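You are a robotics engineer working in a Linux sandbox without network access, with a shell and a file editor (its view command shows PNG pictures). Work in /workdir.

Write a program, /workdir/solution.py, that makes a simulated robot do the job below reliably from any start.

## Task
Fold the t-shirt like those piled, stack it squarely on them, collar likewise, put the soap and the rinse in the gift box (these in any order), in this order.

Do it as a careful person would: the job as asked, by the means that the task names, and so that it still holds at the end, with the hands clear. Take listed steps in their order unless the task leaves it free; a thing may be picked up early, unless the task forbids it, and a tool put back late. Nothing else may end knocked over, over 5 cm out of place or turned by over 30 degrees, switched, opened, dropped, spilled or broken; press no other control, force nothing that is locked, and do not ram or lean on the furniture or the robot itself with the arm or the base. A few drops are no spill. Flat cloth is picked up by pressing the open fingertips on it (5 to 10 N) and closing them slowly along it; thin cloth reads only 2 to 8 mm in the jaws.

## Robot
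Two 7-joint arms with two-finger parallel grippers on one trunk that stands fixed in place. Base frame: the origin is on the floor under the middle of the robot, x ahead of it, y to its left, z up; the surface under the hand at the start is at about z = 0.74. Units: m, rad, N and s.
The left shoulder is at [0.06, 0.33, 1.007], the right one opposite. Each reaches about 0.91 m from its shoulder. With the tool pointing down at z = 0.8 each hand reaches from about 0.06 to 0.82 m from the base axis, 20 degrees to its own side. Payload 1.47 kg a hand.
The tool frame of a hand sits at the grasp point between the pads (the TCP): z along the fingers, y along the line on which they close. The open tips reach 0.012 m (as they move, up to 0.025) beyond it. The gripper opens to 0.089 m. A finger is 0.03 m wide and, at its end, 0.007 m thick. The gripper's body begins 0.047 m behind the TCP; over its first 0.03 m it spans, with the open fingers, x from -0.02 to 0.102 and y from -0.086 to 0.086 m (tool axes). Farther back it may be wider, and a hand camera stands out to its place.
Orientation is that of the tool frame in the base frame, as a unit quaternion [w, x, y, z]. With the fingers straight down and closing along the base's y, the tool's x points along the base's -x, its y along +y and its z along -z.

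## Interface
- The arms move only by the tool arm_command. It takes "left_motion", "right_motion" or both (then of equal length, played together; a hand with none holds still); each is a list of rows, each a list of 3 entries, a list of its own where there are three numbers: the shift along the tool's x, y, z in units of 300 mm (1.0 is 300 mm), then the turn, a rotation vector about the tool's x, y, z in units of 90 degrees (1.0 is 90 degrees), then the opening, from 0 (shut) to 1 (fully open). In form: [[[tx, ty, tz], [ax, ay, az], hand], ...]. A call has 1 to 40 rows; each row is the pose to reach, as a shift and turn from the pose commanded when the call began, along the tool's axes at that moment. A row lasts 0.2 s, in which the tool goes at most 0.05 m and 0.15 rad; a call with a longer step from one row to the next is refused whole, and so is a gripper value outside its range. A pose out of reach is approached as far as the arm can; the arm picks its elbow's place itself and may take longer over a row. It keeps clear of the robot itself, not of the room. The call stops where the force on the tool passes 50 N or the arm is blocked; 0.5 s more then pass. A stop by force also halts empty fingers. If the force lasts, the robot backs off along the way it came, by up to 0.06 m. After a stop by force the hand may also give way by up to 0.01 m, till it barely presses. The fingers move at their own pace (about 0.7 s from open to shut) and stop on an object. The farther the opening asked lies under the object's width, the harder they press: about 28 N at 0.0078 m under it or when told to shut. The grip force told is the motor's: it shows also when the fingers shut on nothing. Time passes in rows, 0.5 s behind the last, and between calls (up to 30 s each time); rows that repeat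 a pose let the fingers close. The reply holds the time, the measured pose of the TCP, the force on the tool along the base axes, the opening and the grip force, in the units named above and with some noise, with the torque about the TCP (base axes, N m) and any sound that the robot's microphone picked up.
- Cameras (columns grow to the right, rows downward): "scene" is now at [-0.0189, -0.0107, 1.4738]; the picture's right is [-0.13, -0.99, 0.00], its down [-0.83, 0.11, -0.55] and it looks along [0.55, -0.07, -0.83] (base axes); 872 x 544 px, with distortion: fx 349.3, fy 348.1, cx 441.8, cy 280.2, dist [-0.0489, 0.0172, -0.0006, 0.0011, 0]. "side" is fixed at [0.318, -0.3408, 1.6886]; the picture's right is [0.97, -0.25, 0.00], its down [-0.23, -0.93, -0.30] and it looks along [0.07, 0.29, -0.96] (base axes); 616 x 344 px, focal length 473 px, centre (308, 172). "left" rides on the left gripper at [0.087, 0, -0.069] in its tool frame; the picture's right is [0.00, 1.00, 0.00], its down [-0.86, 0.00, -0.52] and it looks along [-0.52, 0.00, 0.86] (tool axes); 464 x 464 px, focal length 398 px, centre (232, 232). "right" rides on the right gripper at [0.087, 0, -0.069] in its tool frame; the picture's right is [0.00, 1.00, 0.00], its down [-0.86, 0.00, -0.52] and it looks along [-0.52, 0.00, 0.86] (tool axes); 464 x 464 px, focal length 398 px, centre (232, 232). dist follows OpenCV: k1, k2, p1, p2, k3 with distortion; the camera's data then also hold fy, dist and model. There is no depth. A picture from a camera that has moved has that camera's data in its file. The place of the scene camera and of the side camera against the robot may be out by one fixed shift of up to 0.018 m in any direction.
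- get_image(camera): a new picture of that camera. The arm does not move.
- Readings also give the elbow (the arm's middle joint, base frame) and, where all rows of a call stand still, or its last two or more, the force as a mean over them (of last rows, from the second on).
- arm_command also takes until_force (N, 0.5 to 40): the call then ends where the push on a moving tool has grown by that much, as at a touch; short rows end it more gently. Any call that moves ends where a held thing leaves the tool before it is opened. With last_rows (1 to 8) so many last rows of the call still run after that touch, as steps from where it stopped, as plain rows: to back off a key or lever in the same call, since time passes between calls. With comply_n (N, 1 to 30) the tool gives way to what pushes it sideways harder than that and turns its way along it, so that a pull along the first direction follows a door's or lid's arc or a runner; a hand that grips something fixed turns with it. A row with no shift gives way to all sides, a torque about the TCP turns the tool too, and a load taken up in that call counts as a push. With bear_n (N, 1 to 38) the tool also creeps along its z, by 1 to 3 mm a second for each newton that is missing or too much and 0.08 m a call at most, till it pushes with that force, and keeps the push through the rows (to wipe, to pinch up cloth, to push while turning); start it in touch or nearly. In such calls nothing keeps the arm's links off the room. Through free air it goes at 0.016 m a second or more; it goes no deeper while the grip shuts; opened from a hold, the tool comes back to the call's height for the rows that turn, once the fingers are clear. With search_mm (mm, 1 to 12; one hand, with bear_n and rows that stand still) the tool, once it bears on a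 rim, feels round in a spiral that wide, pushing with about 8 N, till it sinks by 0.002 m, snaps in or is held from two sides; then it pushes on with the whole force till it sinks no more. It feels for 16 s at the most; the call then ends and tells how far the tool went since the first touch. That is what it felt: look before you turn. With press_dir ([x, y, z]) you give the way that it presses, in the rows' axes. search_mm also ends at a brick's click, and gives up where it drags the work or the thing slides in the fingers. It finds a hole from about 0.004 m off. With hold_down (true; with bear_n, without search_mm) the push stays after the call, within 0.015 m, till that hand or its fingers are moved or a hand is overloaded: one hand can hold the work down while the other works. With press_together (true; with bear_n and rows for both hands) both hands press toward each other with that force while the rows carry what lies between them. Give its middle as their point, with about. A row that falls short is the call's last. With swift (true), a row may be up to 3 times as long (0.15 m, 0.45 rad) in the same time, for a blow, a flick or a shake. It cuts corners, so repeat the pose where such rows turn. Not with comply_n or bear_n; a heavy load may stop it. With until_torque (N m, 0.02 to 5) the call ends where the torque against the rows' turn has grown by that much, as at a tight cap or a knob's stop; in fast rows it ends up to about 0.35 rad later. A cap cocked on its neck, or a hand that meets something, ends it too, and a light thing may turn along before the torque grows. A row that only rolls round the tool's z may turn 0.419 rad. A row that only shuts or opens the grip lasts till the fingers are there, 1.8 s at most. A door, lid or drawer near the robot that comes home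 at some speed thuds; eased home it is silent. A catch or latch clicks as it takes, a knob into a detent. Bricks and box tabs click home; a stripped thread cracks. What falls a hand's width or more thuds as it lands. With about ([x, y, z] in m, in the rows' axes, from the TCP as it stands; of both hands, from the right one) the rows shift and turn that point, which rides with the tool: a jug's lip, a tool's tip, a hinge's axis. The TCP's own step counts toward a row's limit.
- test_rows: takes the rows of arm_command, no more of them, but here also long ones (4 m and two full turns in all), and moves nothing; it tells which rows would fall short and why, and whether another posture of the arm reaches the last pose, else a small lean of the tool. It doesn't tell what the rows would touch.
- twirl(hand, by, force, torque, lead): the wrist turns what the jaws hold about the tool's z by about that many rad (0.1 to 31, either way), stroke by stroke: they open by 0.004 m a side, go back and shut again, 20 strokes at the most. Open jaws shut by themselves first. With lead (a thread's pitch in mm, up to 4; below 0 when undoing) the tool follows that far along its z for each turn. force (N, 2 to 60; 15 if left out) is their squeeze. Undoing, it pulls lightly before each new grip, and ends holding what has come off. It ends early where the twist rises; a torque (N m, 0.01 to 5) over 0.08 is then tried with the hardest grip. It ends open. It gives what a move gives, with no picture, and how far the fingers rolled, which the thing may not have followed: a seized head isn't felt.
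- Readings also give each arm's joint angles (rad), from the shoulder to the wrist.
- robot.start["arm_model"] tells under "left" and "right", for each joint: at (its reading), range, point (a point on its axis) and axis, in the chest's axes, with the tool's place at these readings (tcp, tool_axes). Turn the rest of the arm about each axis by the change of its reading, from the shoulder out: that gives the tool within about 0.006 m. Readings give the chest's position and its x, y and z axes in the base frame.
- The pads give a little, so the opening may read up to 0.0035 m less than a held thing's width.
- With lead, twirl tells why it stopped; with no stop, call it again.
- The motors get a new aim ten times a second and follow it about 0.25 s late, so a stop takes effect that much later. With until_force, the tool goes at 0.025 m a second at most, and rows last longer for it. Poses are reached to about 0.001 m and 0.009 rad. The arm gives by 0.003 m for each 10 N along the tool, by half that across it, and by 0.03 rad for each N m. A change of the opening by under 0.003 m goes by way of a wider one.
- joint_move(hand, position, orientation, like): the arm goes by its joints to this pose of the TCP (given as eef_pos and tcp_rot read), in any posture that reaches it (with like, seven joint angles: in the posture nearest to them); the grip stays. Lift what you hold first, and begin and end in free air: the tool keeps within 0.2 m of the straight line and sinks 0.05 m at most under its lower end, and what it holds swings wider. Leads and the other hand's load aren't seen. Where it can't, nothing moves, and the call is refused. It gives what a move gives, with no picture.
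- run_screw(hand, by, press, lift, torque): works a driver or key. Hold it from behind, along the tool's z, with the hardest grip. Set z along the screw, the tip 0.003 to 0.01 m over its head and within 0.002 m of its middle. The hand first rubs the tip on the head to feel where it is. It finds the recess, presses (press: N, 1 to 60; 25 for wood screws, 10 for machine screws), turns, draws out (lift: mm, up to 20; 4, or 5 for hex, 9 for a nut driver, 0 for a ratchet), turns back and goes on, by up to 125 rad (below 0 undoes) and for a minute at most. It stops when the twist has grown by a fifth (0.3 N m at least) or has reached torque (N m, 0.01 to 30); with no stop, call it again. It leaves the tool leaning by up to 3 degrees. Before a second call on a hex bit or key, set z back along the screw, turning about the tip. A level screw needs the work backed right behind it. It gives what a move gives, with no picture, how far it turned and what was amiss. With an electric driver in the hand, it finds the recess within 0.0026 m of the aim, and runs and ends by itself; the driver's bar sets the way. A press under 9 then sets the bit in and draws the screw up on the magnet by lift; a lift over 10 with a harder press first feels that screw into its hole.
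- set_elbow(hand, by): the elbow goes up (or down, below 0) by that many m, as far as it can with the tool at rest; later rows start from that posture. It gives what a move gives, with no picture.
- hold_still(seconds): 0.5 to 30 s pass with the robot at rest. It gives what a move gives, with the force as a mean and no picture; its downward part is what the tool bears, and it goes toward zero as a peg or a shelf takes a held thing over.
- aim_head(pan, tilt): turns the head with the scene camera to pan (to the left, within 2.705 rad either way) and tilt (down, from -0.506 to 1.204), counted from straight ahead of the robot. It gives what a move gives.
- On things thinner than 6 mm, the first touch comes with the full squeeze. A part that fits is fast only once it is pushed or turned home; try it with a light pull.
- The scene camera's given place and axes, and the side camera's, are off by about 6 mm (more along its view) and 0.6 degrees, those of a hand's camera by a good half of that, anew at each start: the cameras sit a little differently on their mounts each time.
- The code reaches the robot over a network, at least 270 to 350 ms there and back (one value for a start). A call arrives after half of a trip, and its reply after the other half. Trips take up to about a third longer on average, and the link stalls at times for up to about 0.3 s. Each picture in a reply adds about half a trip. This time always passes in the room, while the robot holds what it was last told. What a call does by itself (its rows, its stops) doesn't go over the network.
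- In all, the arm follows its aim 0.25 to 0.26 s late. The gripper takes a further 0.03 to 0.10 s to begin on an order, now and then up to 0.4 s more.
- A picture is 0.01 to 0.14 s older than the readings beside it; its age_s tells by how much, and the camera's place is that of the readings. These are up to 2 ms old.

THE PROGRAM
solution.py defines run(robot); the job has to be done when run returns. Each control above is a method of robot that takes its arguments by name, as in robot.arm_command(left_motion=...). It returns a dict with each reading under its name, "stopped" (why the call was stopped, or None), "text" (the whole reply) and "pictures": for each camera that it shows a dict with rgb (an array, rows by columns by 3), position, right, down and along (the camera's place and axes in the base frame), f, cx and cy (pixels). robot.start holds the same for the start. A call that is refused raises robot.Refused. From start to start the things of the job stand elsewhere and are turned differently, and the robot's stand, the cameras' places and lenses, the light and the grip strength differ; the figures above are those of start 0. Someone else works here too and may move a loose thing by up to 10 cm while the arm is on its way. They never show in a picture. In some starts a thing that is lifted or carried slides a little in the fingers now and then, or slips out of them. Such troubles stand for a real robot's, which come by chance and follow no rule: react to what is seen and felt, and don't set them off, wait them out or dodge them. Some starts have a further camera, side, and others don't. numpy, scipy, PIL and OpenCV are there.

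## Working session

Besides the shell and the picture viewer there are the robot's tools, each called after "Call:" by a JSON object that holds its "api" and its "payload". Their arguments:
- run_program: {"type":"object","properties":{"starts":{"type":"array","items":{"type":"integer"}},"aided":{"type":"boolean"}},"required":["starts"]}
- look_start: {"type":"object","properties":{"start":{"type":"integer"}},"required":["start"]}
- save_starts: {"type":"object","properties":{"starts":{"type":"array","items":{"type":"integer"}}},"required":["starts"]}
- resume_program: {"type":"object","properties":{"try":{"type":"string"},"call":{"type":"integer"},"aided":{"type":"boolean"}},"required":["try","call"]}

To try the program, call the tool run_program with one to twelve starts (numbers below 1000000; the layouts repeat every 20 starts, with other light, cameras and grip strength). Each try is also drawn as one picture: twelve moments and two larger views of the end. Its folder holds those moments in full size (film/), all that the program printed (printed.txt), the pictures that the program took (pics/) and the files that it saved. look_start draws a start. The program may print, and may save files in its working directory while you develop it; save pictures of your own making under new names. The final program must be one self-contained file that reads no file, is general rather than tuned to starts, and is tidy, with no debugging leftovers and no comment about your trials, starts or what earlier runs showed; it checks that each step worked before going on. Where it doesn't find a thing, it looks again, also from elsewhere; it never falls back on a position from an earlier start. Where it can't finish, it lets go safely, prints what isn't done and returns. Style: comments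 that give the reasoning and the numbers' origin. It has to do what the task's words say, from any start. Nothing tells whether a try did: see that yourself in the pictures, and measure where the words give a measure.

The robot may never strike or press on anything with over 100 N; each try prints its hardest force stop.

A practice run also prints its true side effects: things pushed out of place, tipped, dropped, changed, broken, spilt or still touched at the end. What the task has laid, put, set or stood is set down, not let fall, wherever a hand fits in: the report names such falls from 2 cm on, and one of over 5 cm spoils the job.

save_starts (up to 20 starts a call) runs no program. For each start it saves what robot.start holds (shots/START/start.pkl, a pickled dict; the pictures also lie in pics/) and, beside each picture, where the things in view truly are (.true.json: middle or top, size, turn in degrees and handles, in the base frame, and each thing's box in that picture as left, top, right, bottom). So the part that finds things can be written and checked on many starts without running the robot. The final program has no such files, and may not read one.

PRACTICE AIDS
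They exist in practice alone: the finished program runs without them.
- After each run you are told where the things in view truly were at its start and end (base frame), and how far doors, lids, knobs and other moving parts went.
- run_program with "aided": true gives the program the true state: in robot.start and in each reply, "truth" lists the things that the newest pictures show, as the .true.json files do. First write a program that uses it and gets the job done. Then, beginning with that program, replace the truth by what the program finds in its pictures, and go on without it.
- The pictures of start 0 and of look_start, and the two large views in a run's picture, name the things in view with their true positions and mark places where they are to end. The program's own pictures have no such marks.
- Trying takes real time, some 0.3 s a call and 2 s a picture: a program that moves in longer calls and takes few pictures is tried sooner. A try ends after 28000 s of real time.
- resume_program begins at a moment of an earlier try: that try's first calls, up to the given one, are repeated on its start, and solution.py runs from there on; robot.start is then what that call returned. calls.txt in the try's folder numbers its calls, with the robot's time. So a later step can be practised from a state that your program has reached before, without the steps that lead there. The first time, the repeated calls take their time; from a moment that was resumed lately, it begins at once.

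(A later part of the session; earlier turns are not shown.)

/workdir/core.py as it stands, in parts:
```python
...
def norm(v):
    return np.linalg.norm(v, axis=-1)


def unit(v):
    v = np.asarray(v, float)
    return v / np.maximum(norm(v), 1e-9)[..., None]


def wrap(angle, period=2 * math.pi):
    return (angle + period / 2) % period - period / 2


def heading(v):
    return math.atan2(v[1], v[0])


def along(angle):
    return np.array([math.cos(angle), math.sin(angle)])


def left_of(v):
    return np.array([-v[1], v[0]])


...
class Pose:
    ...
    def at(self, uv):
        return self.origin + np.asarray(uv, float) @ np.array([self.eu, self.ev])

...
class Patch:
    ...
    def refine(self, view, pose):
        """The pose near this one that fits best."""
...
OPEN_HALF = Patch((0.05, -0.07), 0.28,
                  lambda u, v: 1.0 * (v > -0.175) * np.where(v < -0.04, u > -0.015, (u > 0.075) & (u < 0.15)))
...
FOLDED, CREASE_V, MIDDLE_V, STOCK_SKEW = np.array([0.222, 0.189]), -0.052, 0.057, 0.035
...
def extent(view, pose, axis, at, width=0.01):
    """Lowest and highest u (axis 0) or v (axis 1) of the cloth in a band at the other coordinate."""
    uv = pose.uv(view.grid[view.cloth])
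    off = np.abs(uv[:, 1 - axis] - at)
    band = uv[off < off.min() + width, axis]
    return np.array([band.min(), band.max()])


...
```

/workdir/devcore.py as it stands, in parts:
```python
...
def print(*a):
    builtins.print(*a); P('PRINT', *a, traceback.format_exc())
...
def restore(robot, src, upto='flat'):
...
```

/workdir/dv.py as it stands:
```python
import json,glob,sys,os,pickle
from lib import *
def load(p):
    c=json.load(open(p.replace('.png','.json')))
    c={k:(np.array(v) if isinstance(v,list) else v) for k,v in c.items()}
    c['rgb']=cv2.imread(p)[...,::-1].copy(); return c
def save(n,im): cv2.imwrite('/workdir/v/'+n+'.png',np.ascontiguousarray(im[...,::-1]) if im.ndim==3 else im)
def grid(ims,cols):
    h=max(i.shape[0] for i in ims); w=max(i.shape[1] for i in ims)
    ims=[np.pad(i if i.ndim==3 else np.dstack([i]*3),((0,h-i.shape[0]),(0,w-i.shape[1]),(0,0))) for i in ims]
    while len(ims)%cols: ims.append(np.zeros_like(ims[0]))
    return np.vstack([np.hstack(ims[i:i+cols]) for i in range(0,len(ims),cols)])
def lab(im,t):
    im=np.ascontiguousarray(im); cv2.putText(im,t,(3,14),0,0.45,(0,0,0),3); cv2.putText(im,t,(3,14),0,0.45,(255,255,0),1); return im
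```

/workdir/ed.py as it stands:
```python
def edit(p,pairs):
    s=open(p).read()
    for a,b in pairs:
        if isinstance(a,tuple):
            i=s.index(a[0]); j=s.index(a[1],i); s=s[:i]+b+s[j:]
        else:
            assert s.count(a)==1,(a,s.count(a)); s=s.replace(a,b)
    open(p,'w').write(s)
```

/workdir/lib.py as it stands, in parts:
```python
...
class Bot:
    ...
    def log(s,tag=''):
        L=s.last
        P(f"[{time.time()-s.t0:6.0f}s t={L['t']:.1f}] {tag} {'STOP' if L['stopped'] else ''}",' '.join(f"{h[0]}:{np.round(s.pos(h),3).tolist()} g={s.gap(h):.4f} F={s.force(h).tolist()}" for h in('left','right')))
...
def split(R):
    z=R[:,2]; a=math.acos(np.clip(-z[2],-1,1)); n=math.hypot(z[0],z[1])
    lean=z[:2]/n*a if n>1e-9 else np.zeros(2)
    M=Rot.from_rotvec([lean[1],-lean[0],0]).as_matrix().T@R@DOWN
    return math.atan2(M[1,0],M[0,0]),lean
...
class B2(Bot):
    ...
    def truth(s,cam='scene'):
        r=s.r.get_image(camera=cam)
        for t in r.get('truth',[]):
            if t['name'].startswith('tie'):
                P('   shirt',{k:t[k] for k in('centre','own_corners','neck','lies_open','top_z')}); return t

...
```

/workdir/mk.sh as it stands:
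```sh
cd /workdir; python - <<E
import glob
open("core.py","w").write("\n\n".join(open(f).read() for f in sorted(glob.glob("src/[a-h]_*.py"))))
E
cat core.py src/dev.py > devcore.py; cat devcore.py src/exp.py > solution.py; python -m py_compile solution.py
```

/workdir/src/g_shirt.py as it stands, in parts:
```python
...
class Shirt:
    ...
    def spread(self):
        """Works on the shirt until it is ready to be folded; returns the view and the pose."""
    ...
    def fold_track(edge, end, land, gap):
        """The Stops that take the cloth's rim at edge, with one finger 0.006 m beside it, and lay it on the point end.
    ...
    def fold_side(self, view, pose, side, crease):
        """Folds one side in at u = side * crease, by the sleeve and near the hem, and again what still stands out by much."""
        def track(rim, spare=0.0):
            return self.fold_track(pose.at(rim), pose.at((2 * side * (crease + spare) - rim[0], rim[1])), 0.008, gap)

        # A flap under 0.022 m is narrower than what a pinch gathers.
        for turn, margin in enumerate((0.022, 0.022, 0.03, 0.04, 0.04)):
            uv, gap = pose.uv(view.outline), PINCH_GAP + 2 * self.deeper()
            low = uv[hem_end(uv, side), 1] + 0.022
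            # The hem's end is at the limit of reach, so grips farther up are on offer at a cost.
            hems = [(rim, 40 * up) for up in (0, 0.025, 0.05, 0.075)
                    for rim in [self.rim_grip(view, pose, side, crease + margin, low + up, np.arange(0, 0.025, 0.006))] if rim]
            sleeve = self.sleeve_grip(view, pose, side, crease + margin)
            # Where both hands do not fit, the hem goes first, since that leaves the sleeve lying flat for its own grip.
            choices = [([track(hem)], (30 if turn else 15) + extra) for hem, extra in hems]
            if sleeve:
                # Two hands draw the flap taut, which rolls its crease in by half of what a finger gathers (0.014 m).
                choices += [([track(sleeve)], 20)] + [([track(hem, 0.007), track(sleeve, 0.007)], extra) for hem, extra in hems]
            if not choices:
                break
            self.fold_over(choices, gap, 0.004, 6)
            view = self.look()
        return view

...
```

View /workdir/v/a.png

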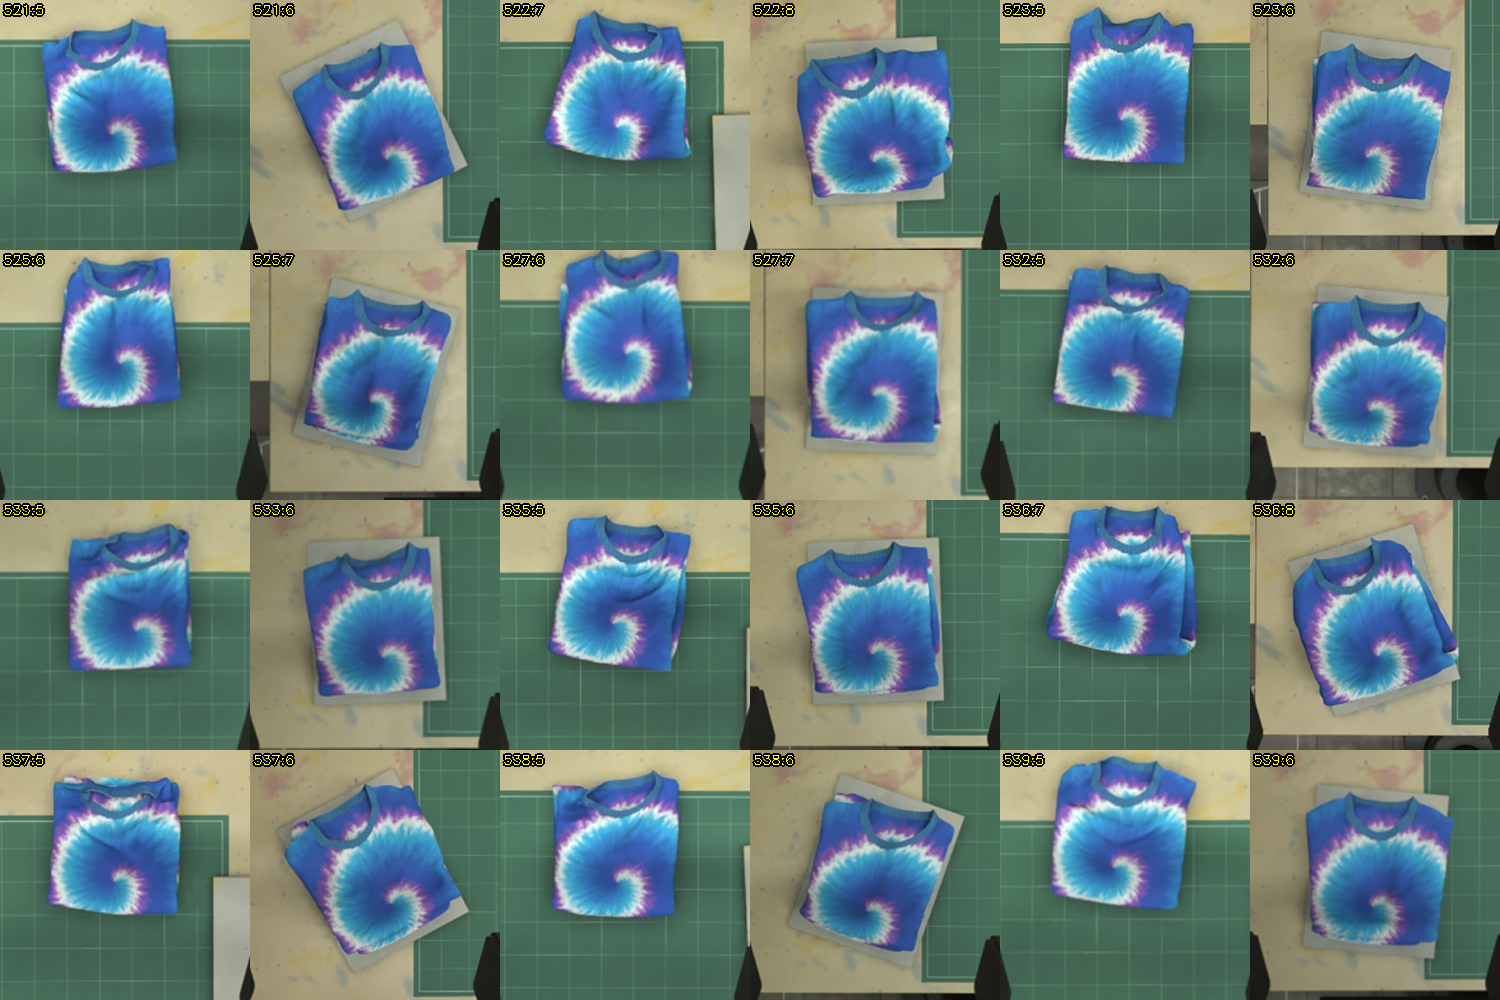

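```bash
cd /workdir && cat lefts.py folds.py | head -40; grep -E "^(view|flat|side|half|rims|fit|hem|   u:|   v:)|fold_over|pinch" runs/032_start536/log.txt | cut -c1-215 | tail -42; python - <<'E'
from dv import *
ims=[lab(cv2.resize(cv2.imread(f'runs/032_start536/view{k:02d}.png')[...,::-1],(370,370)),str(k)) for k in range(1,9)]
save('a',grid(ims,4))
E
ls runs/032_start536/film
```

```text
"""Sheet of a try's hand-camera pictures: lefts.py RUN_startN first last [size]"""
import sys,glob,json,cv2,numpy as np
fs=[f for f in sorted(glob.glob(f'runs/{sys.argv[1]}/pics/*.png'),key=lambda f:int(f.split('/')[-1].split('_')[0])) if 'scene' not in f and 'side' not in f]
fs=fs[int(sys.argv[2]):int(sys.argv[3])]; s=int(sys.argv[4]) if len(sys.argv)>4 else 190
t=[cv2.putText(cv2.resize(cv2.imread(f),(s,s),interpolation=cv2.INTER_AREA),f.split('/')[-1][:5],(3,14),0,0.5,(0,0,255),1) for f in fs]
n=1520//s
while len(t)%n: t.append(0*t[0])
cv2.imwrite('v/a.png',np.vstack([np.hstack(t[i:i+n]) for i in range(0,len(t),n)]))
import sys,re,glob,ast
for d in sorted(glob.glob(f'runs/{sys.argv[1]}_start*')):
    L=open(d+'/log.txt').read().replace('np.float64','').replace('array','').split('\n'); out=[]; cur=None
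    for i,l in enumerate(L):
        if l.startswith('packet') and len(sys.argv)<3: break
        if l.startswith('rims'): rims=l[5:]
        if l.startswith('fold plan'): cur=[re.sub(r'\s+',' ',re.sub(r'(\.\d{3})\d+',r'\1',rims)) if rims else 'HALF','x%.1f'%float(l.split()[4]),'c'+l.split()[2]]; rims=None
        if cur and '] pinch' in l: cur.append(' '.join(f'{h}:z{z} l{float(a):.2f},{float(b):.2f} g{float(g)*1000:.1f}' for h,z,a,b,g in re.findall(r'([lr]):\[[^,]*, [^,]*, ([^]]*)\] y=\S* l=\[([^,]*), ([^]]*)\] g=(\S*)',l) if float(z)<0.9).replace('z0.','z'))
        if cur and l.startswith(('side','half')):
            u=ast.literal_eval(L[i+1].split('u: ')[1]); 
            print(d[-3:],' '.join(cur),'|',' '.join('%d:%d'%tuple(u[v]) for v in (-0.24,-0.12,0,0.06,0.11)) if l.startswith('side') else ''); cur=None
view 0 [ 0.606 -0.014]
fit Pose([0.5808, 0.0756],76.5,-1,misfit 0.823) 0.030539999999999998 ready False 0 
c=0.05[  114s t=98.2] pinch  l:[0.551, 0.068, 0.744] y=2.10 l=[0.01, -0.01] g=0.0047 F=[-0.9, 0.0, 5.4] e=0.04 E=0.27,0.2,0.6,0.3 r:[0.665, -0.117, 0.742] y=1.61 l=[0.0, 0.0] g=0.0041 F=[-0.5, -0.3, 5.0] e=0.07 E=-0
view 1 [0.559 0.053]
fit Pose([0.536, 0.0635],172.8,-1,misfit 0.379) 0.091376 ready False 0 
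c=0.04[  288s t=139.1] pinch  l:[0.422, -0.089, 0.746] y=3.19 l=[0.31, 0.02] g=0.0028 F=[-1.1, 0.8, 4.9] e=0.03 E=0.19,0.8,0.5,0.1 r:[0.678, -0.074, 0.742] y=3.22 l=[0.0, 0.01] g=0.0027 F=[0.2, 1.7, 5.1] e=0.03 E=-0
hem [ [[0.678, -0.077], [0.416, -0.089]] True
view 2 [ 0.602 -0.036]
fit Pose([0.5527, -0.0271],178.9,1,misfit 0.024) 0.147652 ready True 1 [array([-0.212,  0.042]), array([0.225, 0.037])]
flat Pose([0.5527, -0.0271],178.9,1,misfit 0.024) 
   u: {-0.24: [-159.0, 155.0], -0.18: [-156.0, 158.0], -0.12: [-157.0, 161.0], -0.06: [-156.0, 164.0], 0: [-206.0, 220.0], 0.06: [-238.0, 244.0], 0.11: [-175.0, 167.0]} 
   v: {-0.14: [-270.0, 128.0], -0.07: [-271.0, 162.0], 0: [-273.0, 159.0], 0.07: [-274.0, 158.0], 0.14: [-277.0, 125.0]}
rims [-0.212  0.042] 0.116
c=0.47[  398s t=173.4] pinch  l:[0.66, 0.42, 1.0] y=3.14 l=[0.0, 0.0] g=0.0886 F=[-1.1, 1.1, -0.9] e=0.01 E=0.34,-0.0,0.5,-0.2 r:[0.801, -0.174, 0.746] y=3.13 l=[0.25, 0.05] g=0.0029 F=[1.6, 1.7, 5.4] e=0.00 E=-0.27
c=0.33[  412s t=176.3] fold_over  l:[0.66, 0.42, 1.0] y=3.14 l=[0.0, 0.0] g=0.0886 F=[-0.3, -0.5, 0.4] e=0.01 E=0.34,-0.0,0.5,-0.2 r:[0.798, -0.078, 0.752] y=3.12 l=[0.44, -0.09] g=0.0029 F=[0.7, 0.0, 5.6] e=0.02 E=
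view 3 [ 0.605 -0.023]
rims [-0.21  0.02] 0.116
c=0.52[  464s t=199.7] pinch  l:[0.66, 0.42, 1.0] y=3.14 l=[0.0, 0.0] g=0.0886 F=[-0.1, -0.2, 0.2] e=0.01 E=0.34,-0.0,0.5,-0.1 r:[0.528, -0.223, 0.743] y=3.12 l=[-0.0, 0.03] g=0.0036 F=[0.1, -0.2, 5.2] e=0.01 E=-0.2
c=0.32[  484s t=202.6] fold_over  l:[0.66, 0.42, 1.0] y=3.14 l=[0.0, 0.0] g=0.0886 F=[-1.7, 0.1, 0.4] e=0.01 E=0.34,-0.0,0.5,-0.1 r:[0.533, -0.022, 0.752] y=3.12 l=[0.0, 0.0] g=0.0036 F=[0.4, 0.6, 1.6] e=0.01 E=-0.2
view 4 [ 0.613 -0.023]
side Pose([0.5527, -0.0271],178.9,1,misfit 0.024) 
   u: {-0.24: [-88.0, 156.0], -0.18: [-99.0, 159.0], -0.12: [-98.0, 160.0], -0.06: [-93.0, 161.0], 0: [-90.0, 224.0], 0.06: [-86.0, 241.0], 0.11: [-82.0, 158.0]} 
   v: {-0.14: [-220.0, -68.0], -0.07: [-278.0, 155.0], 0: [-278.0, 150.0], 0.07: [-281.0, 149.0], 0.14: [-282.0, 114.0]}
rims [0.23  0.036] 0.122
c=0.41[  532s t=226.9] pinch  l:[0.797, 0.113, 0.745] y=3.11 l=[0.25, -0.06] g=0.0038 F=[0.2, -0.5, 5.7] e=0.01 E=0.24,0.3,1.1,-0.1 r:[0.66, -0.42, 1.0] y=3.14 l=[0.0, 0.0] g=0.0890 F=[0.0, 0.6, 0.2] e=0.01 E=-0.34,
c=0.34[  546s t=229.6] fold_over  l:[0.787, 0.016, 0.752] y=3.12 l=[0.41, -0.18] g=0.0033 F=[-0.4, 1.2, 4.9] e=0.01 E=0.21,0.4,1.1,-0.1 r:[0.66, -0.42, 1.0] y=3.14 l=[0.0, 0.0] g=0.0890 F=[0.4, -0.4, -0.1] e=0.01 E=
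view 5 [0.613 0.042]
rims [0.237 0.02 ] 0.122
c=0.48[  595s t=250.8] pinch  l:[0.546, 0.193, 0.745] y=3.12 l=[-0.24, -0.03] g=0.0021 F=[0.3, -1.5, 5.2] e=0.04 E=0.24,0.5,0.6,-0.3 r:[0.66, -0.42, 1.0] y=3.14 l=[0.0, 0.0] g=0.0890 F=[0.3, -0.2, -1.0] e=0.01 E=-0.
c=0.25[  610s t=253.8] fold_over  l:[0.54, -0.052, 0.752] y=3.12 l=[0.0, 0.0] g=0.0021 F=[0.0, -0.5, 1.7] e=0.03 E=0.16,0.9,0.7,-0.2 r:[0.66, -0.42, 1.0] y=3.14 l=[0.0, 0.0] g=0.0890 F=[-0.1, 0.4, 0.1] e=0.01 E=-0.3
view 6 [0.616 0.035]
side Pose([0.5609, -0.0303],178.5,1,misfit 0.018) 
   u: {-0.24: [-89.0, 81.0], -0.18: [-101.0, 99.0], -0.12: [-104.0, 108.0], -0.06: [-96.0, 107.0], 0: [-91.0, 103.0], 0.06: [-83.0, 99.0], 0.11: [-78.0, 94.0]} 
   v: {-0.14: [-212.0, -86.0], -0.07: [-271.0, 155.0], 0: [-275.0, 155.0], 0.07: [-277.0, 159.0], 0.14: [-171.0, 72.0]}
c=0.03[  728s t=282.1] pinch  l:[0.443, 0.046, 0.744] y=4.66 l=[0.05, -0.07] g=0.0045 F=[0.6, -0.4, 8.5] e=0.02 E=0.26,0.4,0.3,0.2 r:[0.427, -0.083, 0.744] y=1.52 l=[0.05, 0.01] g=0.0067 F=[1.9, 0.3, 8.4] e=0.01 E=-
c=0.03[  770s t=286.1] fold_over  l:[0.793, 0.032, 0.758] y=4.66 l=[0.45, 0.06] g=0.0043 F=[-1.2, -0.7, 5.9] e=0.01 E=0.20,0.5,1.1,-0.1 r:[0.802, -0.104, 0.758] y=1.52 l=[0.29, 0.09] g=0.0050 F=[-0.1, 0.8, 5.0] e=0.
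view 7 [ 0.691 -0.034]
half Pose([0.5609, -0.0303],178.5,1,misfit 0.018) 
   u: {-0.24: [-99.0, 91.0], -0.18: [-107.0, 107.0], -0.12: [-110.0, 120.0], -0.06: [-99.0, 45.0], 0: [-99.0, 45.0], 0.06: [-99.0, 45.0], 0.11: [-99.0, 45.0]} 
   v: {-0.14: [-229.0, -95.0], -0.07: [-302.0, -86.0], 0: [-306.0, -84.0], 0.07: [-304.0, -98.0], 0.14: [-163.0, -107.0]}
c=0.04[  946s t=323.6] pinch  l:[0.674, 0.037, 0.747] y=4.62 l=[0.2, -0.02] g=0.0064 F=[-1.0, -1.2, 6.0] e=0.00 E=0.21,0.5,0.8,-0.0 r:[0.661, -0.099, 0.747] y=1.48 l=[0.2, 0.04] g=0.0087 F=[-0.2, 0.7, 6.6] e=0.02 E=
view 8 [0.55  0.355]
00_0s.png
01_23s.png
02_49s.png
03_71s.png
04_94s.png
05_123s.png
06_159s.png
07_200s.png
08_254s.png
09_303s.png
10_346s.png
11_422s.png
```

View /workdir/v/a.png

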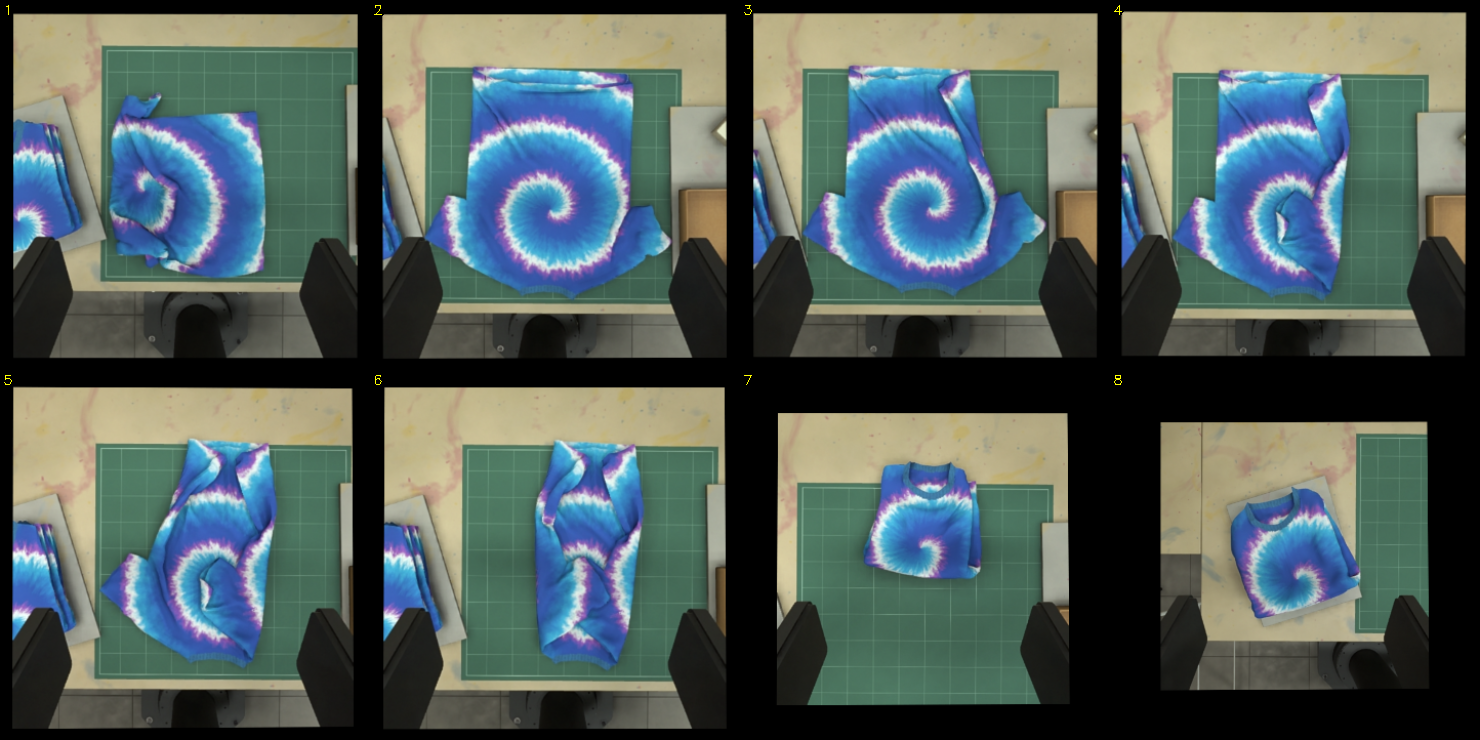

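View /workdir/runs/032_start536/film.png

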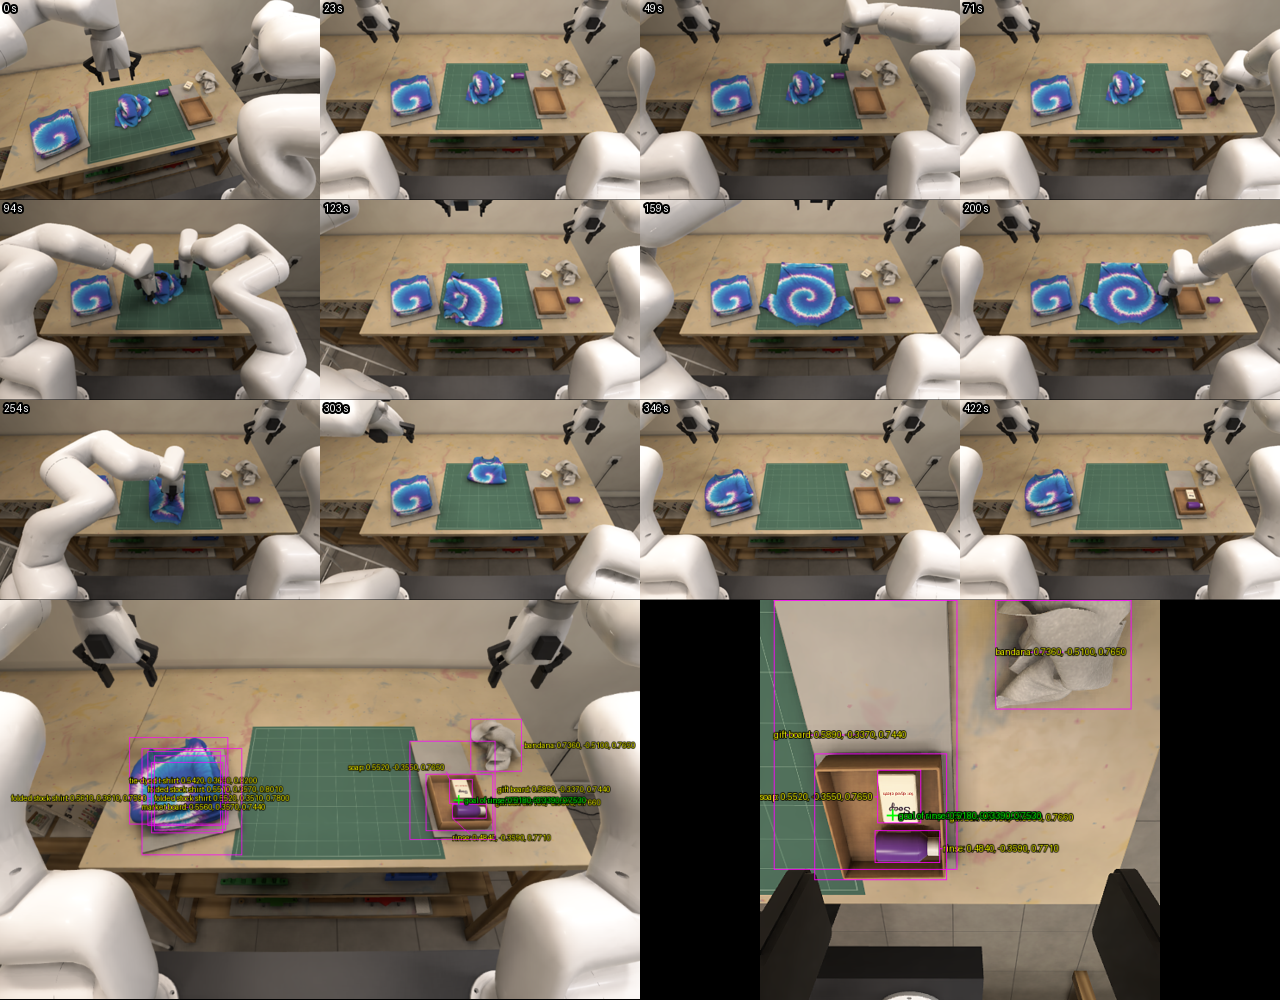

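```bash
cd /workdir && cat > tr.py <<'E'
"""True end state of the shirt against the pile, from dev logs of aided runs."""
import sys,glob,math,numpy as np
from core import *
for d in sum((sorted(glob.glob('runs/'+p)) for p in sys.argv[1:]),[]):
    ls=[l for l in open(d+'/log.txt') if l.startswith('truth')]
    if not ls: print(d[-3:],'no truth'); continue
    T=eval(ls[-1][ls[-1].index('['):]); s=[t for t in T if 't-shirt' in t['name']][0]
    ps=[t for t in T if 'stock' in t['name']]
    if not ps: print(d[-3:],'no pile'); continue
    p=max(ps,key=lambda t:t['centre'][2]); a=wrap(math.radians(p['yaw']+90),math.pi); ax=np.array([along(a),left_of(along(a))])
    L=lambda q:((np.array(q)[...,:2]-p['centre'][:2])@ax.T*1000).round().astype(int)
    c=np.array(s['corners'])[:,:2]; e=[c[1]-c[0],c[2]-c[1]]; ang=math.degrees(wrap(heading(e[0])-a,math.pi/2))
    print(d[5:8],d[-3:],'off',L(s['centre']),'rect',L(c.mean(0)),sorted((norm(np.array(e))*1000).round().astype(int).tolist()),'ang %.0f'%ang,'top',s['top_z'],'open',s['lies_open'],'own',L(s['own_corners']).tolist(),'zmin',min(q[2] for q in s['own_corners']),'neck',L(s['neck']))
E
python tr.py '032_*'; grep -E "^(view|flat|side|half|   u:)|fold_over" runs/032_start522/log.txt | cut -c1-185 | tail -18
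```

```text
032 521 off [-12   1] rect [-8  1] [184, 195] ang -7 top 0.847 open 0.28 own [[90, 47], [60, -8], [31, -61], [13, -8]] zmin 0.822 neck [103 -18]
032 522 off [ 0 -6] rect [ 1 -6] [171, 209] ang 9 top 0.848 open 0.31 own [[94, 29], [103, -85], [42, -52], [-12, -9]] zmin 0.817 neck [104  35]
032 523 off [-6  3] rect [-8  0] [196, 210] ang -4 top 0.846 open 0.27 own [[94, 47], [73, -19], [26, 9], [11, 82]] zmin 0.819 neck [99  2]
032 525 off [0 2] rect [4 0] [186, 196] ang -2 top 0.85 open 0.26 own [[90, 51], [88, -15], [26, -18], [6, 22]] zmin 0.822 neck [109   4]
032 527 off [-2  5] rect [5 4] [186, 212] ang 0 top 0.848 open 0.3 own [[85, 63], [42, 5], [-2, -1], [52, 71]] zmin 0.821 neck [116 -10]
032 532 off [3 1] rect [3 0] [187, 207] ang -4 top 0.846 open 0.27 own [[108, 52], [82, 1], [31, -6], [33, 40]] zmin 0.816 neck [112 -11]
032 533 off [-5  2] rect [-1  2] [180, 204] ang 1 top 0.848 open 0.26 own [[89, 41], [87, -21], [5, -28], [18, 57]] zmin 0.816 neck [ 98 -13]
032 535 off [1 3] rect [2 9] [187, 206] ang 0 top 0.844 open 0.29 own [[95, 48], [85, -33], [11, -38], [24, 20]] zmin 0.821 neck [108  12]
032 536 off [-6 11] rect [1 5] [177, 216] ang 5 top 0.854 open 0.31 own [[78, 112], [62, -23], [15, 30], [42, 29]] zmin 0.757 neck [113   6]
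032 537 off [ 6 -6] rect [  9 -10] [183, 189] ang -1 top 0.851 open 0.29 own [[118, 53], [74, -12], [61, -63], [27, 31]] zmin 0.816 neck [114  -3]
032 538 off [-1 -3] rect [3 0] [189, 190] ang 1 top 0.85 open 0.26 own [[104, 60], [88, -51], [55, -75], [9, 48]] zmin 0.819 neck [106  -7]
032 539 off [ 2 -5] rect [-2 -7] [180, 220] ang -3 top 0.845 open 0.29 own [[91, 41], [86, -22], [63, -84], [8, 54]] zmin 0.818 neck [112  -1]
   u: {-0.24: [-159.0, 155.0], -0.18: [-161.0, 156.0], -0.12: [-161.0, 160.0], -0.06: [-158.0, 163.0], 0: [-205.0, 211.0], 0.06: [-219.0, 237.0], 0.11: [-170.0, 180.0]} 
c=0.47[  510s t=243.3] fold_over  l:[0.66, 0.42, 1.0] y=3.14 l=[0.0, 0.0] g=0.0886 F=[-0.5, -0.8, -0.2] e=0.01 E=0.36,-0.2,0.5,0.0 r:[0.755, -0.206, 0.752] y=3.18 l=[0.14, -0.05] g=0.00
view 3 [ 0.561 -0.163]
c=0.49[  574s t=267.8] fold_over  l:[0.66, 0.42, 1.0] y=3.14 l=[0.0, 0.0] g=0.0886 F=[-0.8, 0.2, -0.2] e=0.00 E=0.35,-0.2,0.5,-0.0 r:[0.484, -0.191, 0.752] y=3.18 l=[0.0, 0.0] g=0.0040 
view 4 [ 0.567 -0.159]
side Pose([0.5103, -0.1696],182.2,1,misfit 0.026) 
   u: {-0.24: [-91.0, 138.0], -0.18: [-104.0, 144.0], -0.12: [-108.0, 148.0], -0.06: [-106.0, 153.0], 0: [-104.0, 217.0], 0.06: [-100.0, 227.0], 0.11: [-96.0, 158.0]} 
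c=0.30[  636s t=295.3] fold_over  l:[0.66, 0.42, 1.0] y=3.14 l=[0.0, 0.0] g=0.0886 F=[0.5, 0.1, -0.2] e=0.00 E=0.36,-0.2,0.5,0.0 r:[0.753, -0.137, 0.752] y=3.14 l=[0.15, -0.04] g=0.0033
view 5 [ 0.568 -0.104]
c=0.25[  732s t=324.9] fold_over  l:[0.66, 0.42, 1.0] y=3.14 l=[0.0, 0.0] g=0.0886 F=[-0.9, 0.0, -0.5] e=0.00 E=0.35,-0.1,0.5,0.0 r:[0.501, -0.208, 0.752] y=3.14 l=[0.0, 0.0] g=0.0030 F
view 6 [ 0.574 -0.111]
side Pose([0.5146, -0.1803],180.0,1,misfit 0.015) 
   u: {-0.24: [-81.0, 75.0], -0.18: [-95.0, 83.0], -0.12: [-103.0, 89.0], -0.06: [-105.0, 95.0], 0: [-103.0, 89.0], 0.06: [-101.0, 83.0], 0.11: [-95.0, 73.0]} 
c=0.03[  854s t=352.4] fold_over  l:[0.756, -0.12, 0.758] y=4.72 l=[0.5, -0.33] g=0.0038 F=[0.4, -0.6, 3.4] e=0.02 E=0.19,0.5,1.2,0.1 r:[0.754, -0.255, 0.758] y=1.58 l=[0.0, 0.0] g=0.00
view 7 [ 0.645 -0.18 ]
half Pose([0.5146, -0.1803],180.0,1,misfit 0.015) 
   u: {-0.24: [-92.0, 88.0], -0.18: [-92.0, 108.0], -0.12: [-96.0, 124.0], -0.06: [-98.0, 60.0], 0: [-98.0, 60.0], 0.06: [-98.0, 60.0], 0.11: [-98.0, 60.0]} 
view 8 [0.516 0.206]
```

```bash
cd /workdir && python - <<'E'
from ed import edit
edit('tr.py',[("sorted((norm(np.array(e))*1000).round().astype(int).tolist())","[int(norm(x)*1000) for x in sorted(e,key=lambda x:-abs(unit(x)@ax[0]))]"),(",'own',L(s['own_corners']).tolist()","")])
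E
python tr.py '032_*' '030_*'; python - <<'E'
from dv import *
import re
ims=[]
for d in sorted(glob.glob('runs/032_*')):
    v=None;last=None
    for l in open(d+'/log.txt'):
        if l.startswith('view'): v=int(l.split()[1])
        if l.startswith('side'): last=v
        if l.startswith('half'): break
    im=cv2.imread(f'{d}/view{last:02d}.png')[...,::-1]; n=im.shape[0]
    ims.append(lab(cv2.resize(im[n//2-135:n//2+135,n//2-105:n//2+105],(250,322),interpolation=cv2.INTER_CUBIC),d[-3:]))
save('a',grid(ims,6))
E
```

```text
032 521 off [-12   1] rect [-8  1] [195, 184] ang -7 top 0.847 open 0.28 zmin 0.822 neck [103 -18]
032 522 off [ 0 -6] rect [ 1 -6] [170, 209] ang 9 top 0.848 open 0.31 zmin 0.817 neck [104  35]
032 523 off [-6  3] rect [-8  0] [196, 210] ang -4 top 0.846 open 0.27 zmin 0.819 neck [99  2]
032 525 off [0 2] rect [4 0] [195, 185] ang -2 top 0.85 open 0.26 zmin 0.822 neck [109   4]
032 527 off [-2  5] rect [5 4] [212, 186] ang 0 top 0.848 open 0.3 zmin 0.821 neck [116 -10]
032 532 off [3 1] rect [3 0] [187, 206] ang -4 top 0.846 open 0.27 zmin 0.816 neck [112 -11]
032 533 off [-5  2] rect [-1  2] [203, 179] ang 1 top 0.848 open 0.26 zmin 0.816 neck [ 98 -13]
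032 535 off [1 3] rect [2 9] [205, 187] ang 0 top 0.844 open 0.29 zmin 0.821 neck [108  12]
032 536 off [-6 11] rect [1 5] [176, 216] ang 5 top 0.854 open 0.31 zmin 0.757 neck [113   6]
032 537 off [ 6 -6] rect [  9 -10] [182, 189] ang -1 top 0.851 open 0.29 zmin 0.816 neck [114  -3]
032 538 off [-1 -3] rect [3 0] [190, 189] ang 1 top 0.85 open 0.26 zmin 0.819 neck [106  -7]
032 539 off [ 2 -5] rect [-2 -7] [179, 220] ang -3 top 0.845 open 0.29 zmin 0.818 neck [112  -1]
030 501 off [-16   6] rect [-10   1] [185, 175] ang -4 top 0.849 open 0.27 zmin 0.815 neck [96 -4]
```

View /workdir/v/a.png

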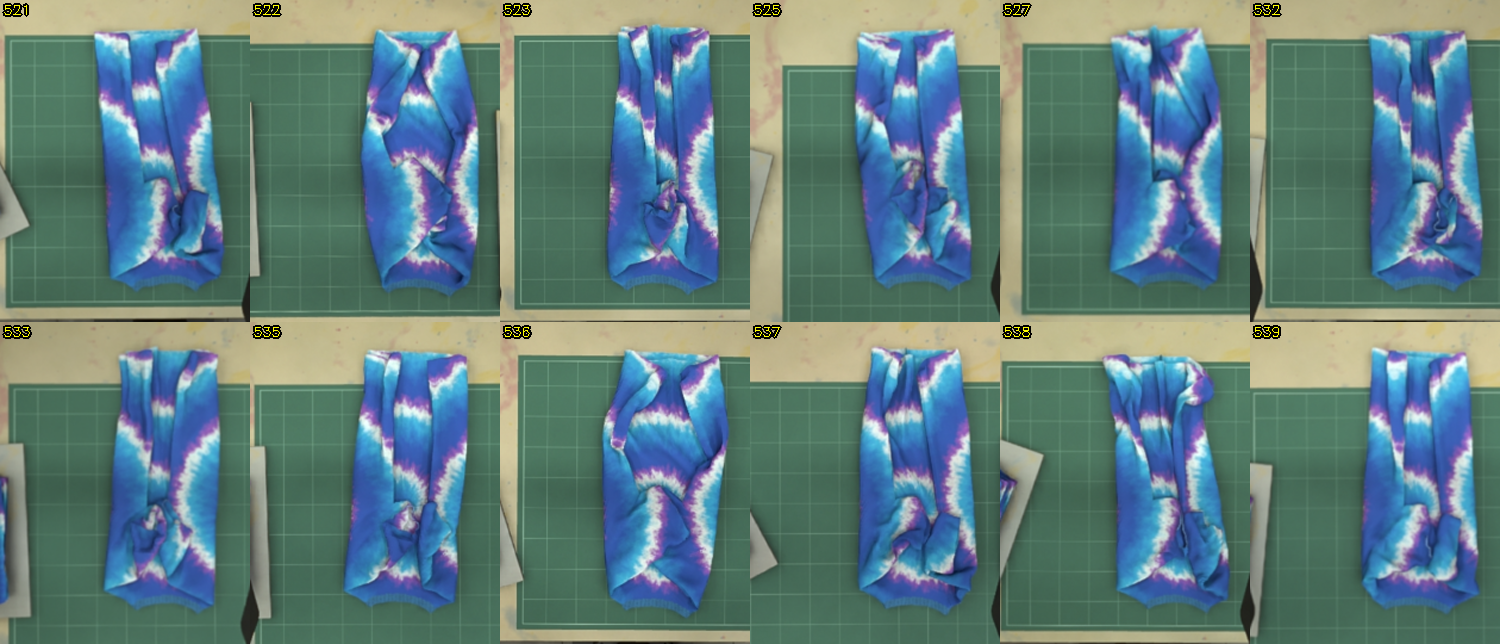

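```bash
cd /workdir && cat at.py; for n in 522 536 525 527; do python at.py 032_start$n flat; grep -E "^(rims|flat|side)" runs/032_start$n/log.txt | cut -c1-30 | tr '\n' ' '; echo; done; for f in runs/026_*/log.txt; do grep -E "^(rims|flat|side)" $f | cut -c1-21 | sed 's/ Pose.*//; s/rims //' | tr '\n' ' '; echo; done
```

```text
# at.py RUN_startN word : call number just before the look that precedes the first log line starting with word
import sys,re
d='runs/'+sys.argv[1]; t=None; last=None
for l in open(d+'/log.txt'):
    m=re.search(r't=([0-9.]+)\] (\w*)',l)
    if m and m[2]!='travel': t=float(m[1])
    if l.startswith(sys.argv[2]): break
best=min((abs(float(l.split()[1])-t),int(l.split()[0])) for l in open(d+'/calls.txt') if l[0].isdigit())
print(sys.argv[1],best[1],t)
032_start522 93 214.9
flat Pose([0.5103, -0.1696],18 rims [-0.187  0.052] 0.116 rims [-0.184  0.028] 0.116 side Pose([0.5103, -0.1696],18 rims [0.243 0.042] 0.118 rims [0.236 0.014] 0.118 side Pose([0.5146, -0.1803],18 
032_start536 66 152.7
flat Pose([0.5527, -0.0271],17 rims [-0.212  0.042] 0.116 rims [-0.21  0.02] 0.116 side Pose([0.5527, -0.0271],17 rims [0.23  0.036] 0.122 rims [0.237 0.02 ] 0.122 side Pose([0.5609, -0.0303],17 
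032_start525 80 186.4
flat Pose([0.4586, 0.1026],181 rims [-0.189  0.041] 0.116 side Pose([0.4586, 0.1026],181 rims [0.211 0.02 ] 0.122 rims [0.206 0.02 ] 0.122 side Pose([0.465, 0.0947],180. 
032_start527 64 169.3
flat Pose([0.5269, -0.0718],18 rims [-0.21  0.02] 0.116 rims [-0.197  0.02 ] 0.116 side Pose([0.5269, -0.0718],18 rims [0.231 0.05 ] 0.122 side Pose([0.5369, -0.0761],18 
flat [-0.183  0.044]  side [0.227 0.021] 0. [0.234 0.008] 0. side 
flat [-0.187  0.035]  [-0.185  0.02 ]  side [0.228 0.071] 0. [0.23 0.02] 0.12 [0.229 0.02 ] 0. side 
flat [-0.186 -0.004]  [-0.189 -0.01 ]  side [0.214 0.023] 0. side 
flat [-0.207  0.02 ]  [-0.199  0.02 ]  side [0.235 0.039] 0. side 
flat [-0.2   0.02] 0. [-0.19   0.045]  side [0.208 0.04 ] 0. side 
flat [-0.196  0.02 ]  side [0.207 0.02 ] 0. [0.209 0.02 ] 0. side 
flat [-0.196  0.031]  side [0.21  0.022] 0. side 
flat [-0.183  0.016]  [-0.179  0.02 ]  side [0.239 0.051] 0. side 
flat [-0.205  0.066]  side [0.19 0.03] 0.12 side 
flat [-0.193  0.057]  [-0.193  0.02 ]  side [0.243 0.049] 0. [0.24 0.02] 0.12 side 
flat [-0.202  0.02 ]  [-0.204  0.02 ]  side [0.239 0.048] 0. side 
flat [-0.167  0.067]  side [0.234 0.036] 0. side 
```

```bash
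cd /workdir && python - <<'E'
from ed import edit
edit('src/g_shirt.py',[
("""        def track(rim, spare=0.0):
            return self.fold_track(pose.at(rim), pose.at((2 * side * (crease + spare) - rim[0], rim[1])), 0.008, gap)
""","""        def track(rim, du=0.0, dv=0.0):
            return self.fold_track(pose.at(rim), pose.at((2 * side * crease - rim[0] + side * du, rim[1] + dv)), 0.008, gap)
"""),
("""                # Two hands draw the flap taut, which rolls its crease in by half of what a finger gathers (0.014 m).
                choices += [([track(sleeve)], 20)] + [([track(hem, 0.007), track(sleeve, 0.007)], extra) for hem, extra in hems]
""","""                # Alone, the sleeve goes a little farther and toward the collar, to take up the slack that the hem's fold
                # drew into the side seam. Two hands draw the flap taut and roll its crease in, so they stop 0.01 m short.
                choices += [([track(sleeve, -0.01, 0.035)], 20)]
                choices += [([track(hem, 0.01), track(sleeve, 0.01)], extra) for hem, extra in hems]
"""),
])
E
cat > src/exp.py <<'E'
def run(robot):
    b, s = restore(robot, '032', 'flat')
    view, pose = s.spread()
    half = FOLDED[1] / 2
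    view = s.fold_side(view, pose, -1, half)
    pose = OPEN_HALF.refine(view, pose)
    fc = -np.median([extent(view, pose, 0, v)[0] for v in (-0.2, -0.12, -0.04, 0.04, 0.1)])
    view = s.fold_side(view, pose, 1, np.clip(FOLDED[1] - fc, half - 0.015, half + 0.005))
E
sh mk.sh
cat > strips.py <<'E'
import sys
from dv import *
ims=[]
for d in sum((sorted(glob.glob('runs/'+p)) for p in sys.argv[1:]),[]):
    v=None;last=None;L=open(d+'/log.txt').read().split('\n')
    for i,l in enumerate(L):
        if l.startswith('view'): v=int(l.split()[1])
        if l.startswith('side'): last=v; u=eval(L[i+1].strip()[3:])
        if l.startswith('half'): break
    if last is None: continue
    print(d[5:8],d[-3:],[int(np.ptp(x)) for x in u.values()])
    im=cv2.imread(f'{d}/view{last:02d}.png')[...,::-1]; n=im.shape[0]
    ims.append(lab(cv2.resize(im[n//2-135:n//2+135,n//2-105:n//2+105],(250,322),interpolation=cv2.INTER_CUBIC),d[5:8]+':'+d[-3:]))
save('a',grid(ims,6))
E
```

```text
(no output)
```

Call:
{"api": "resume_program", "payload": {"try": "032_start536", "call": 66, "aided": true}}

```text
start 536: the program ran to its end; ended at 275 s after 46 calls; force stops 0; side effects: none; picture: runs/033_start536/film.png
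truly, at the start (base frame, m): tie-dyed t-shirt middle [0.611, -0.016, 0.772], its own corners (two of the hem, then the upper outer ends) [[0.532, -0.02, 0.741], [0.604, -0.012, 0.741], [0.66, -0.114, 0.741], [0.556, 0.061, 0.741]], the middle of its top edge [0.695, -0.038, 0.745], 20% lying open; soap middle [0.711, -0.371, 0.761], turned 47.0 degrees; gift box top [0.519, -0.339, 0.753], turned -89.0 degrees; rinse middle [0.698, -0.204, 0.758], turned -178.0 degrees; gift box middle [0.519, -0.339, 0.766], turned -89.0 degrees; gift board middle [0.589, -0.337, 0.744], turned -89.0 degrees; bandana middle [0.736, -0.51, 0.765], its own corners [[0.715, -0.53, 0.741], [0.642, -0.457, 0.747], [0.722, -0.559, 0.765], [0.859, -0.516, 0.741]], 17% lying open
truly, at the end (base frame, m): tie-dyed t-shirt middle [0.602, -0.027, 0.749], its own corners (two of the hem, then the upper outer ends) [[0.799, -0.029, 0.76], [0.797, -0.051, 0.762], [0.509, 0.001, 0.755], [0.502, -0.072, 0.754]], the middle of its top edge [0.403, -0.041, 0.742], 49% lying open; soap middle [0.711, -0.371, 0.761], turned 47.0 degrees; gift box top [0.519, -0.339, 0.753], turned -89.0 degrees; rinse middle [0.526, -0.479, 0.758], turned 0.0 degrees; bandana middle [0.736, -0.51, 0.765], its own corners [[0.715, -0.53, 0.741], [0.642, -0.457, 0.747], [0.722, -0.559, 0.765], [0.859, -0.516, 0.741]], 17% lying open; gift board middle [0.589, -0.337, 0.744], turned -89.0 degrees; gift box middle [0.519, -0.339, 0.766], turned -89.0 degrees
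```

Call:
{"api": "resume_program", "payload": {"try": "032_start522", "call": 93, "aided": true}}

```text
start 522: the program ran to its end; ended at 310 s after 46 calls; force stops 0; side effects: none; picture: runs/034_start522/film.png
truly, at the start (base frame, m): tie-dyed t-shirt middle [0.555, -0.084, 0.772], its own corners (two of the hem, then the upper outer ends) [[0.634, -0.079, 0.741], [0.562, -0.088, 0.741], [0.506, 0.014, 0.741], [0.61, -0.161, 0.741]], the middle of its top edge [0.471, -0.062, 0.745], 21% lying open; soap middle [0.632, -0.292, 0.758], turned 132.0 degrees; gift box top [0.431, -0.393, 0.753], turned -89.0 degrees; rinse middle [0.666, -0.431, 0.785], turned -140.0 degrees; gift box middle [0.431, -0.393, 0.766], turned -89.0 degrees; gift board middle [0.501, -0.392, 0.744], turned -89.0 degrees; folded stock shirt middle [0.525, 0.205, 0.801], turned -87.0 degrees; bandana middle [0.686, -0.56, 0.765], its own corners [[0.665, -0.58, 0.741], [0.592, -0.507, 0.747], [0.672, -0.609, 0.765], [0.809, -0.566, 0.741]], 17% lying open; folded stock shirt middle [0.524, 0.199, 0.78], turned -86.0 degrees; folded stock shirt middle [0.536, 0.206, 0.759], turned -89.0 degrees; market board middle [0.529, 0.204, 0.744], turned -87.0 degrees
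truly, at the end (base frame, m): tie-dyed t-shirt middle [0.568, -0.15, 0.748], its own corners (two of the hem, then the upper outer ends) [[0.767, -0.173, 0.757], [0.757, -0.175, 0.755], [0.456, -0.183, 0.755], [0.502, 0.05, 0.748]], the middle of its top edge [0.371, -0.166, 0.742], 62% lying open; soap middle [0.352, -0.638, 0.752], turned -50.0 degrees; gift box top [0.429, -0.455, 0.753], turned -90.0 degrees; rinse middle [0.435, -0.58, 0.776], turned -140.0 degrees; bandana middle [0.686, -0.56, 0.765], its own corners [[0.665, -0.58, 0.741], [0.592, -0.507, 0.747], [0.672, -0.609, 0.765], [0.809, -0.566, 0.741]], 17% lying open; gift board middle [0.501, -0.392, 0.744], turned -89.0 degrees; gift box middle [0.429, -0.455, 0.766], turned -90.0 degrees
```

```bash
cd /workdir; python strips.py '032_start536' '033_*' '032_start522' '034_*'; grep -E "^(rims|side|   u:)|pinch|fold_over|release" runs/034_start522/log.txt | cut -c1-200 | tail -9; cat runs/034_start522/printed.txt | head -5
```

```text
032 536 [170, 200, 212, 203, 194, 182, 172]
033 536 [156, 168, 170, 178, 180, 182, 185]
032 522 [156, 178, 192, 200, 192, 184, 168]
034 522 [161, 176, 196, 272, 320, 291, 237]
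rims [0.239 0.049] 0.122
c=0.30[  518s t=290.7] pinch  l:[0.652, 0.428, 0.994] y=3.14 l=[0.0, 0.0] g=0.0889 F=[-0.1, -0.4, 1.2] e=0.00 E=0.36,-0.2,0.4,-0.0 r:[0.765, -0.029, 0.746] y=3.11 l=[0.31, -0.05] g=0.0030 F=[0.7, -0.8
c=0.30[  530s t=293.3] fold_over  l:[0.652, 0.428, 0.994] y=3.14 l=[0.0, 0.0] g=0.0889 F=[0.9, 0.0, 0.6] e=0.00 E=0.36,-0.2,0.4,-0.0 r:[0.756, -0.131, 0.752] y=3.12 l=[0.15, -0.04] g=0.0030 F=[0.3, 0.
rims [0.241 0.02 ] 0.122
rims [0.241 0.02 ] 0.13
rims [0.241 0.02 ] 0.14
rims [0.241 0.02 ] 0.14
side Pose([0.5141, -0.1744],178.5,1,misfit 0.019) 
   u: {-0.24: [-71.0, 90.0], -0.18: [-76.0, 100.0], -0.12: [-78.0, 118.0], -0.06: [-83.0, 189.0], 0: [-85.0, 235.0], 0.06: [-87.0, 204.0], 0.11: [-88.0, 149.0]} 
```

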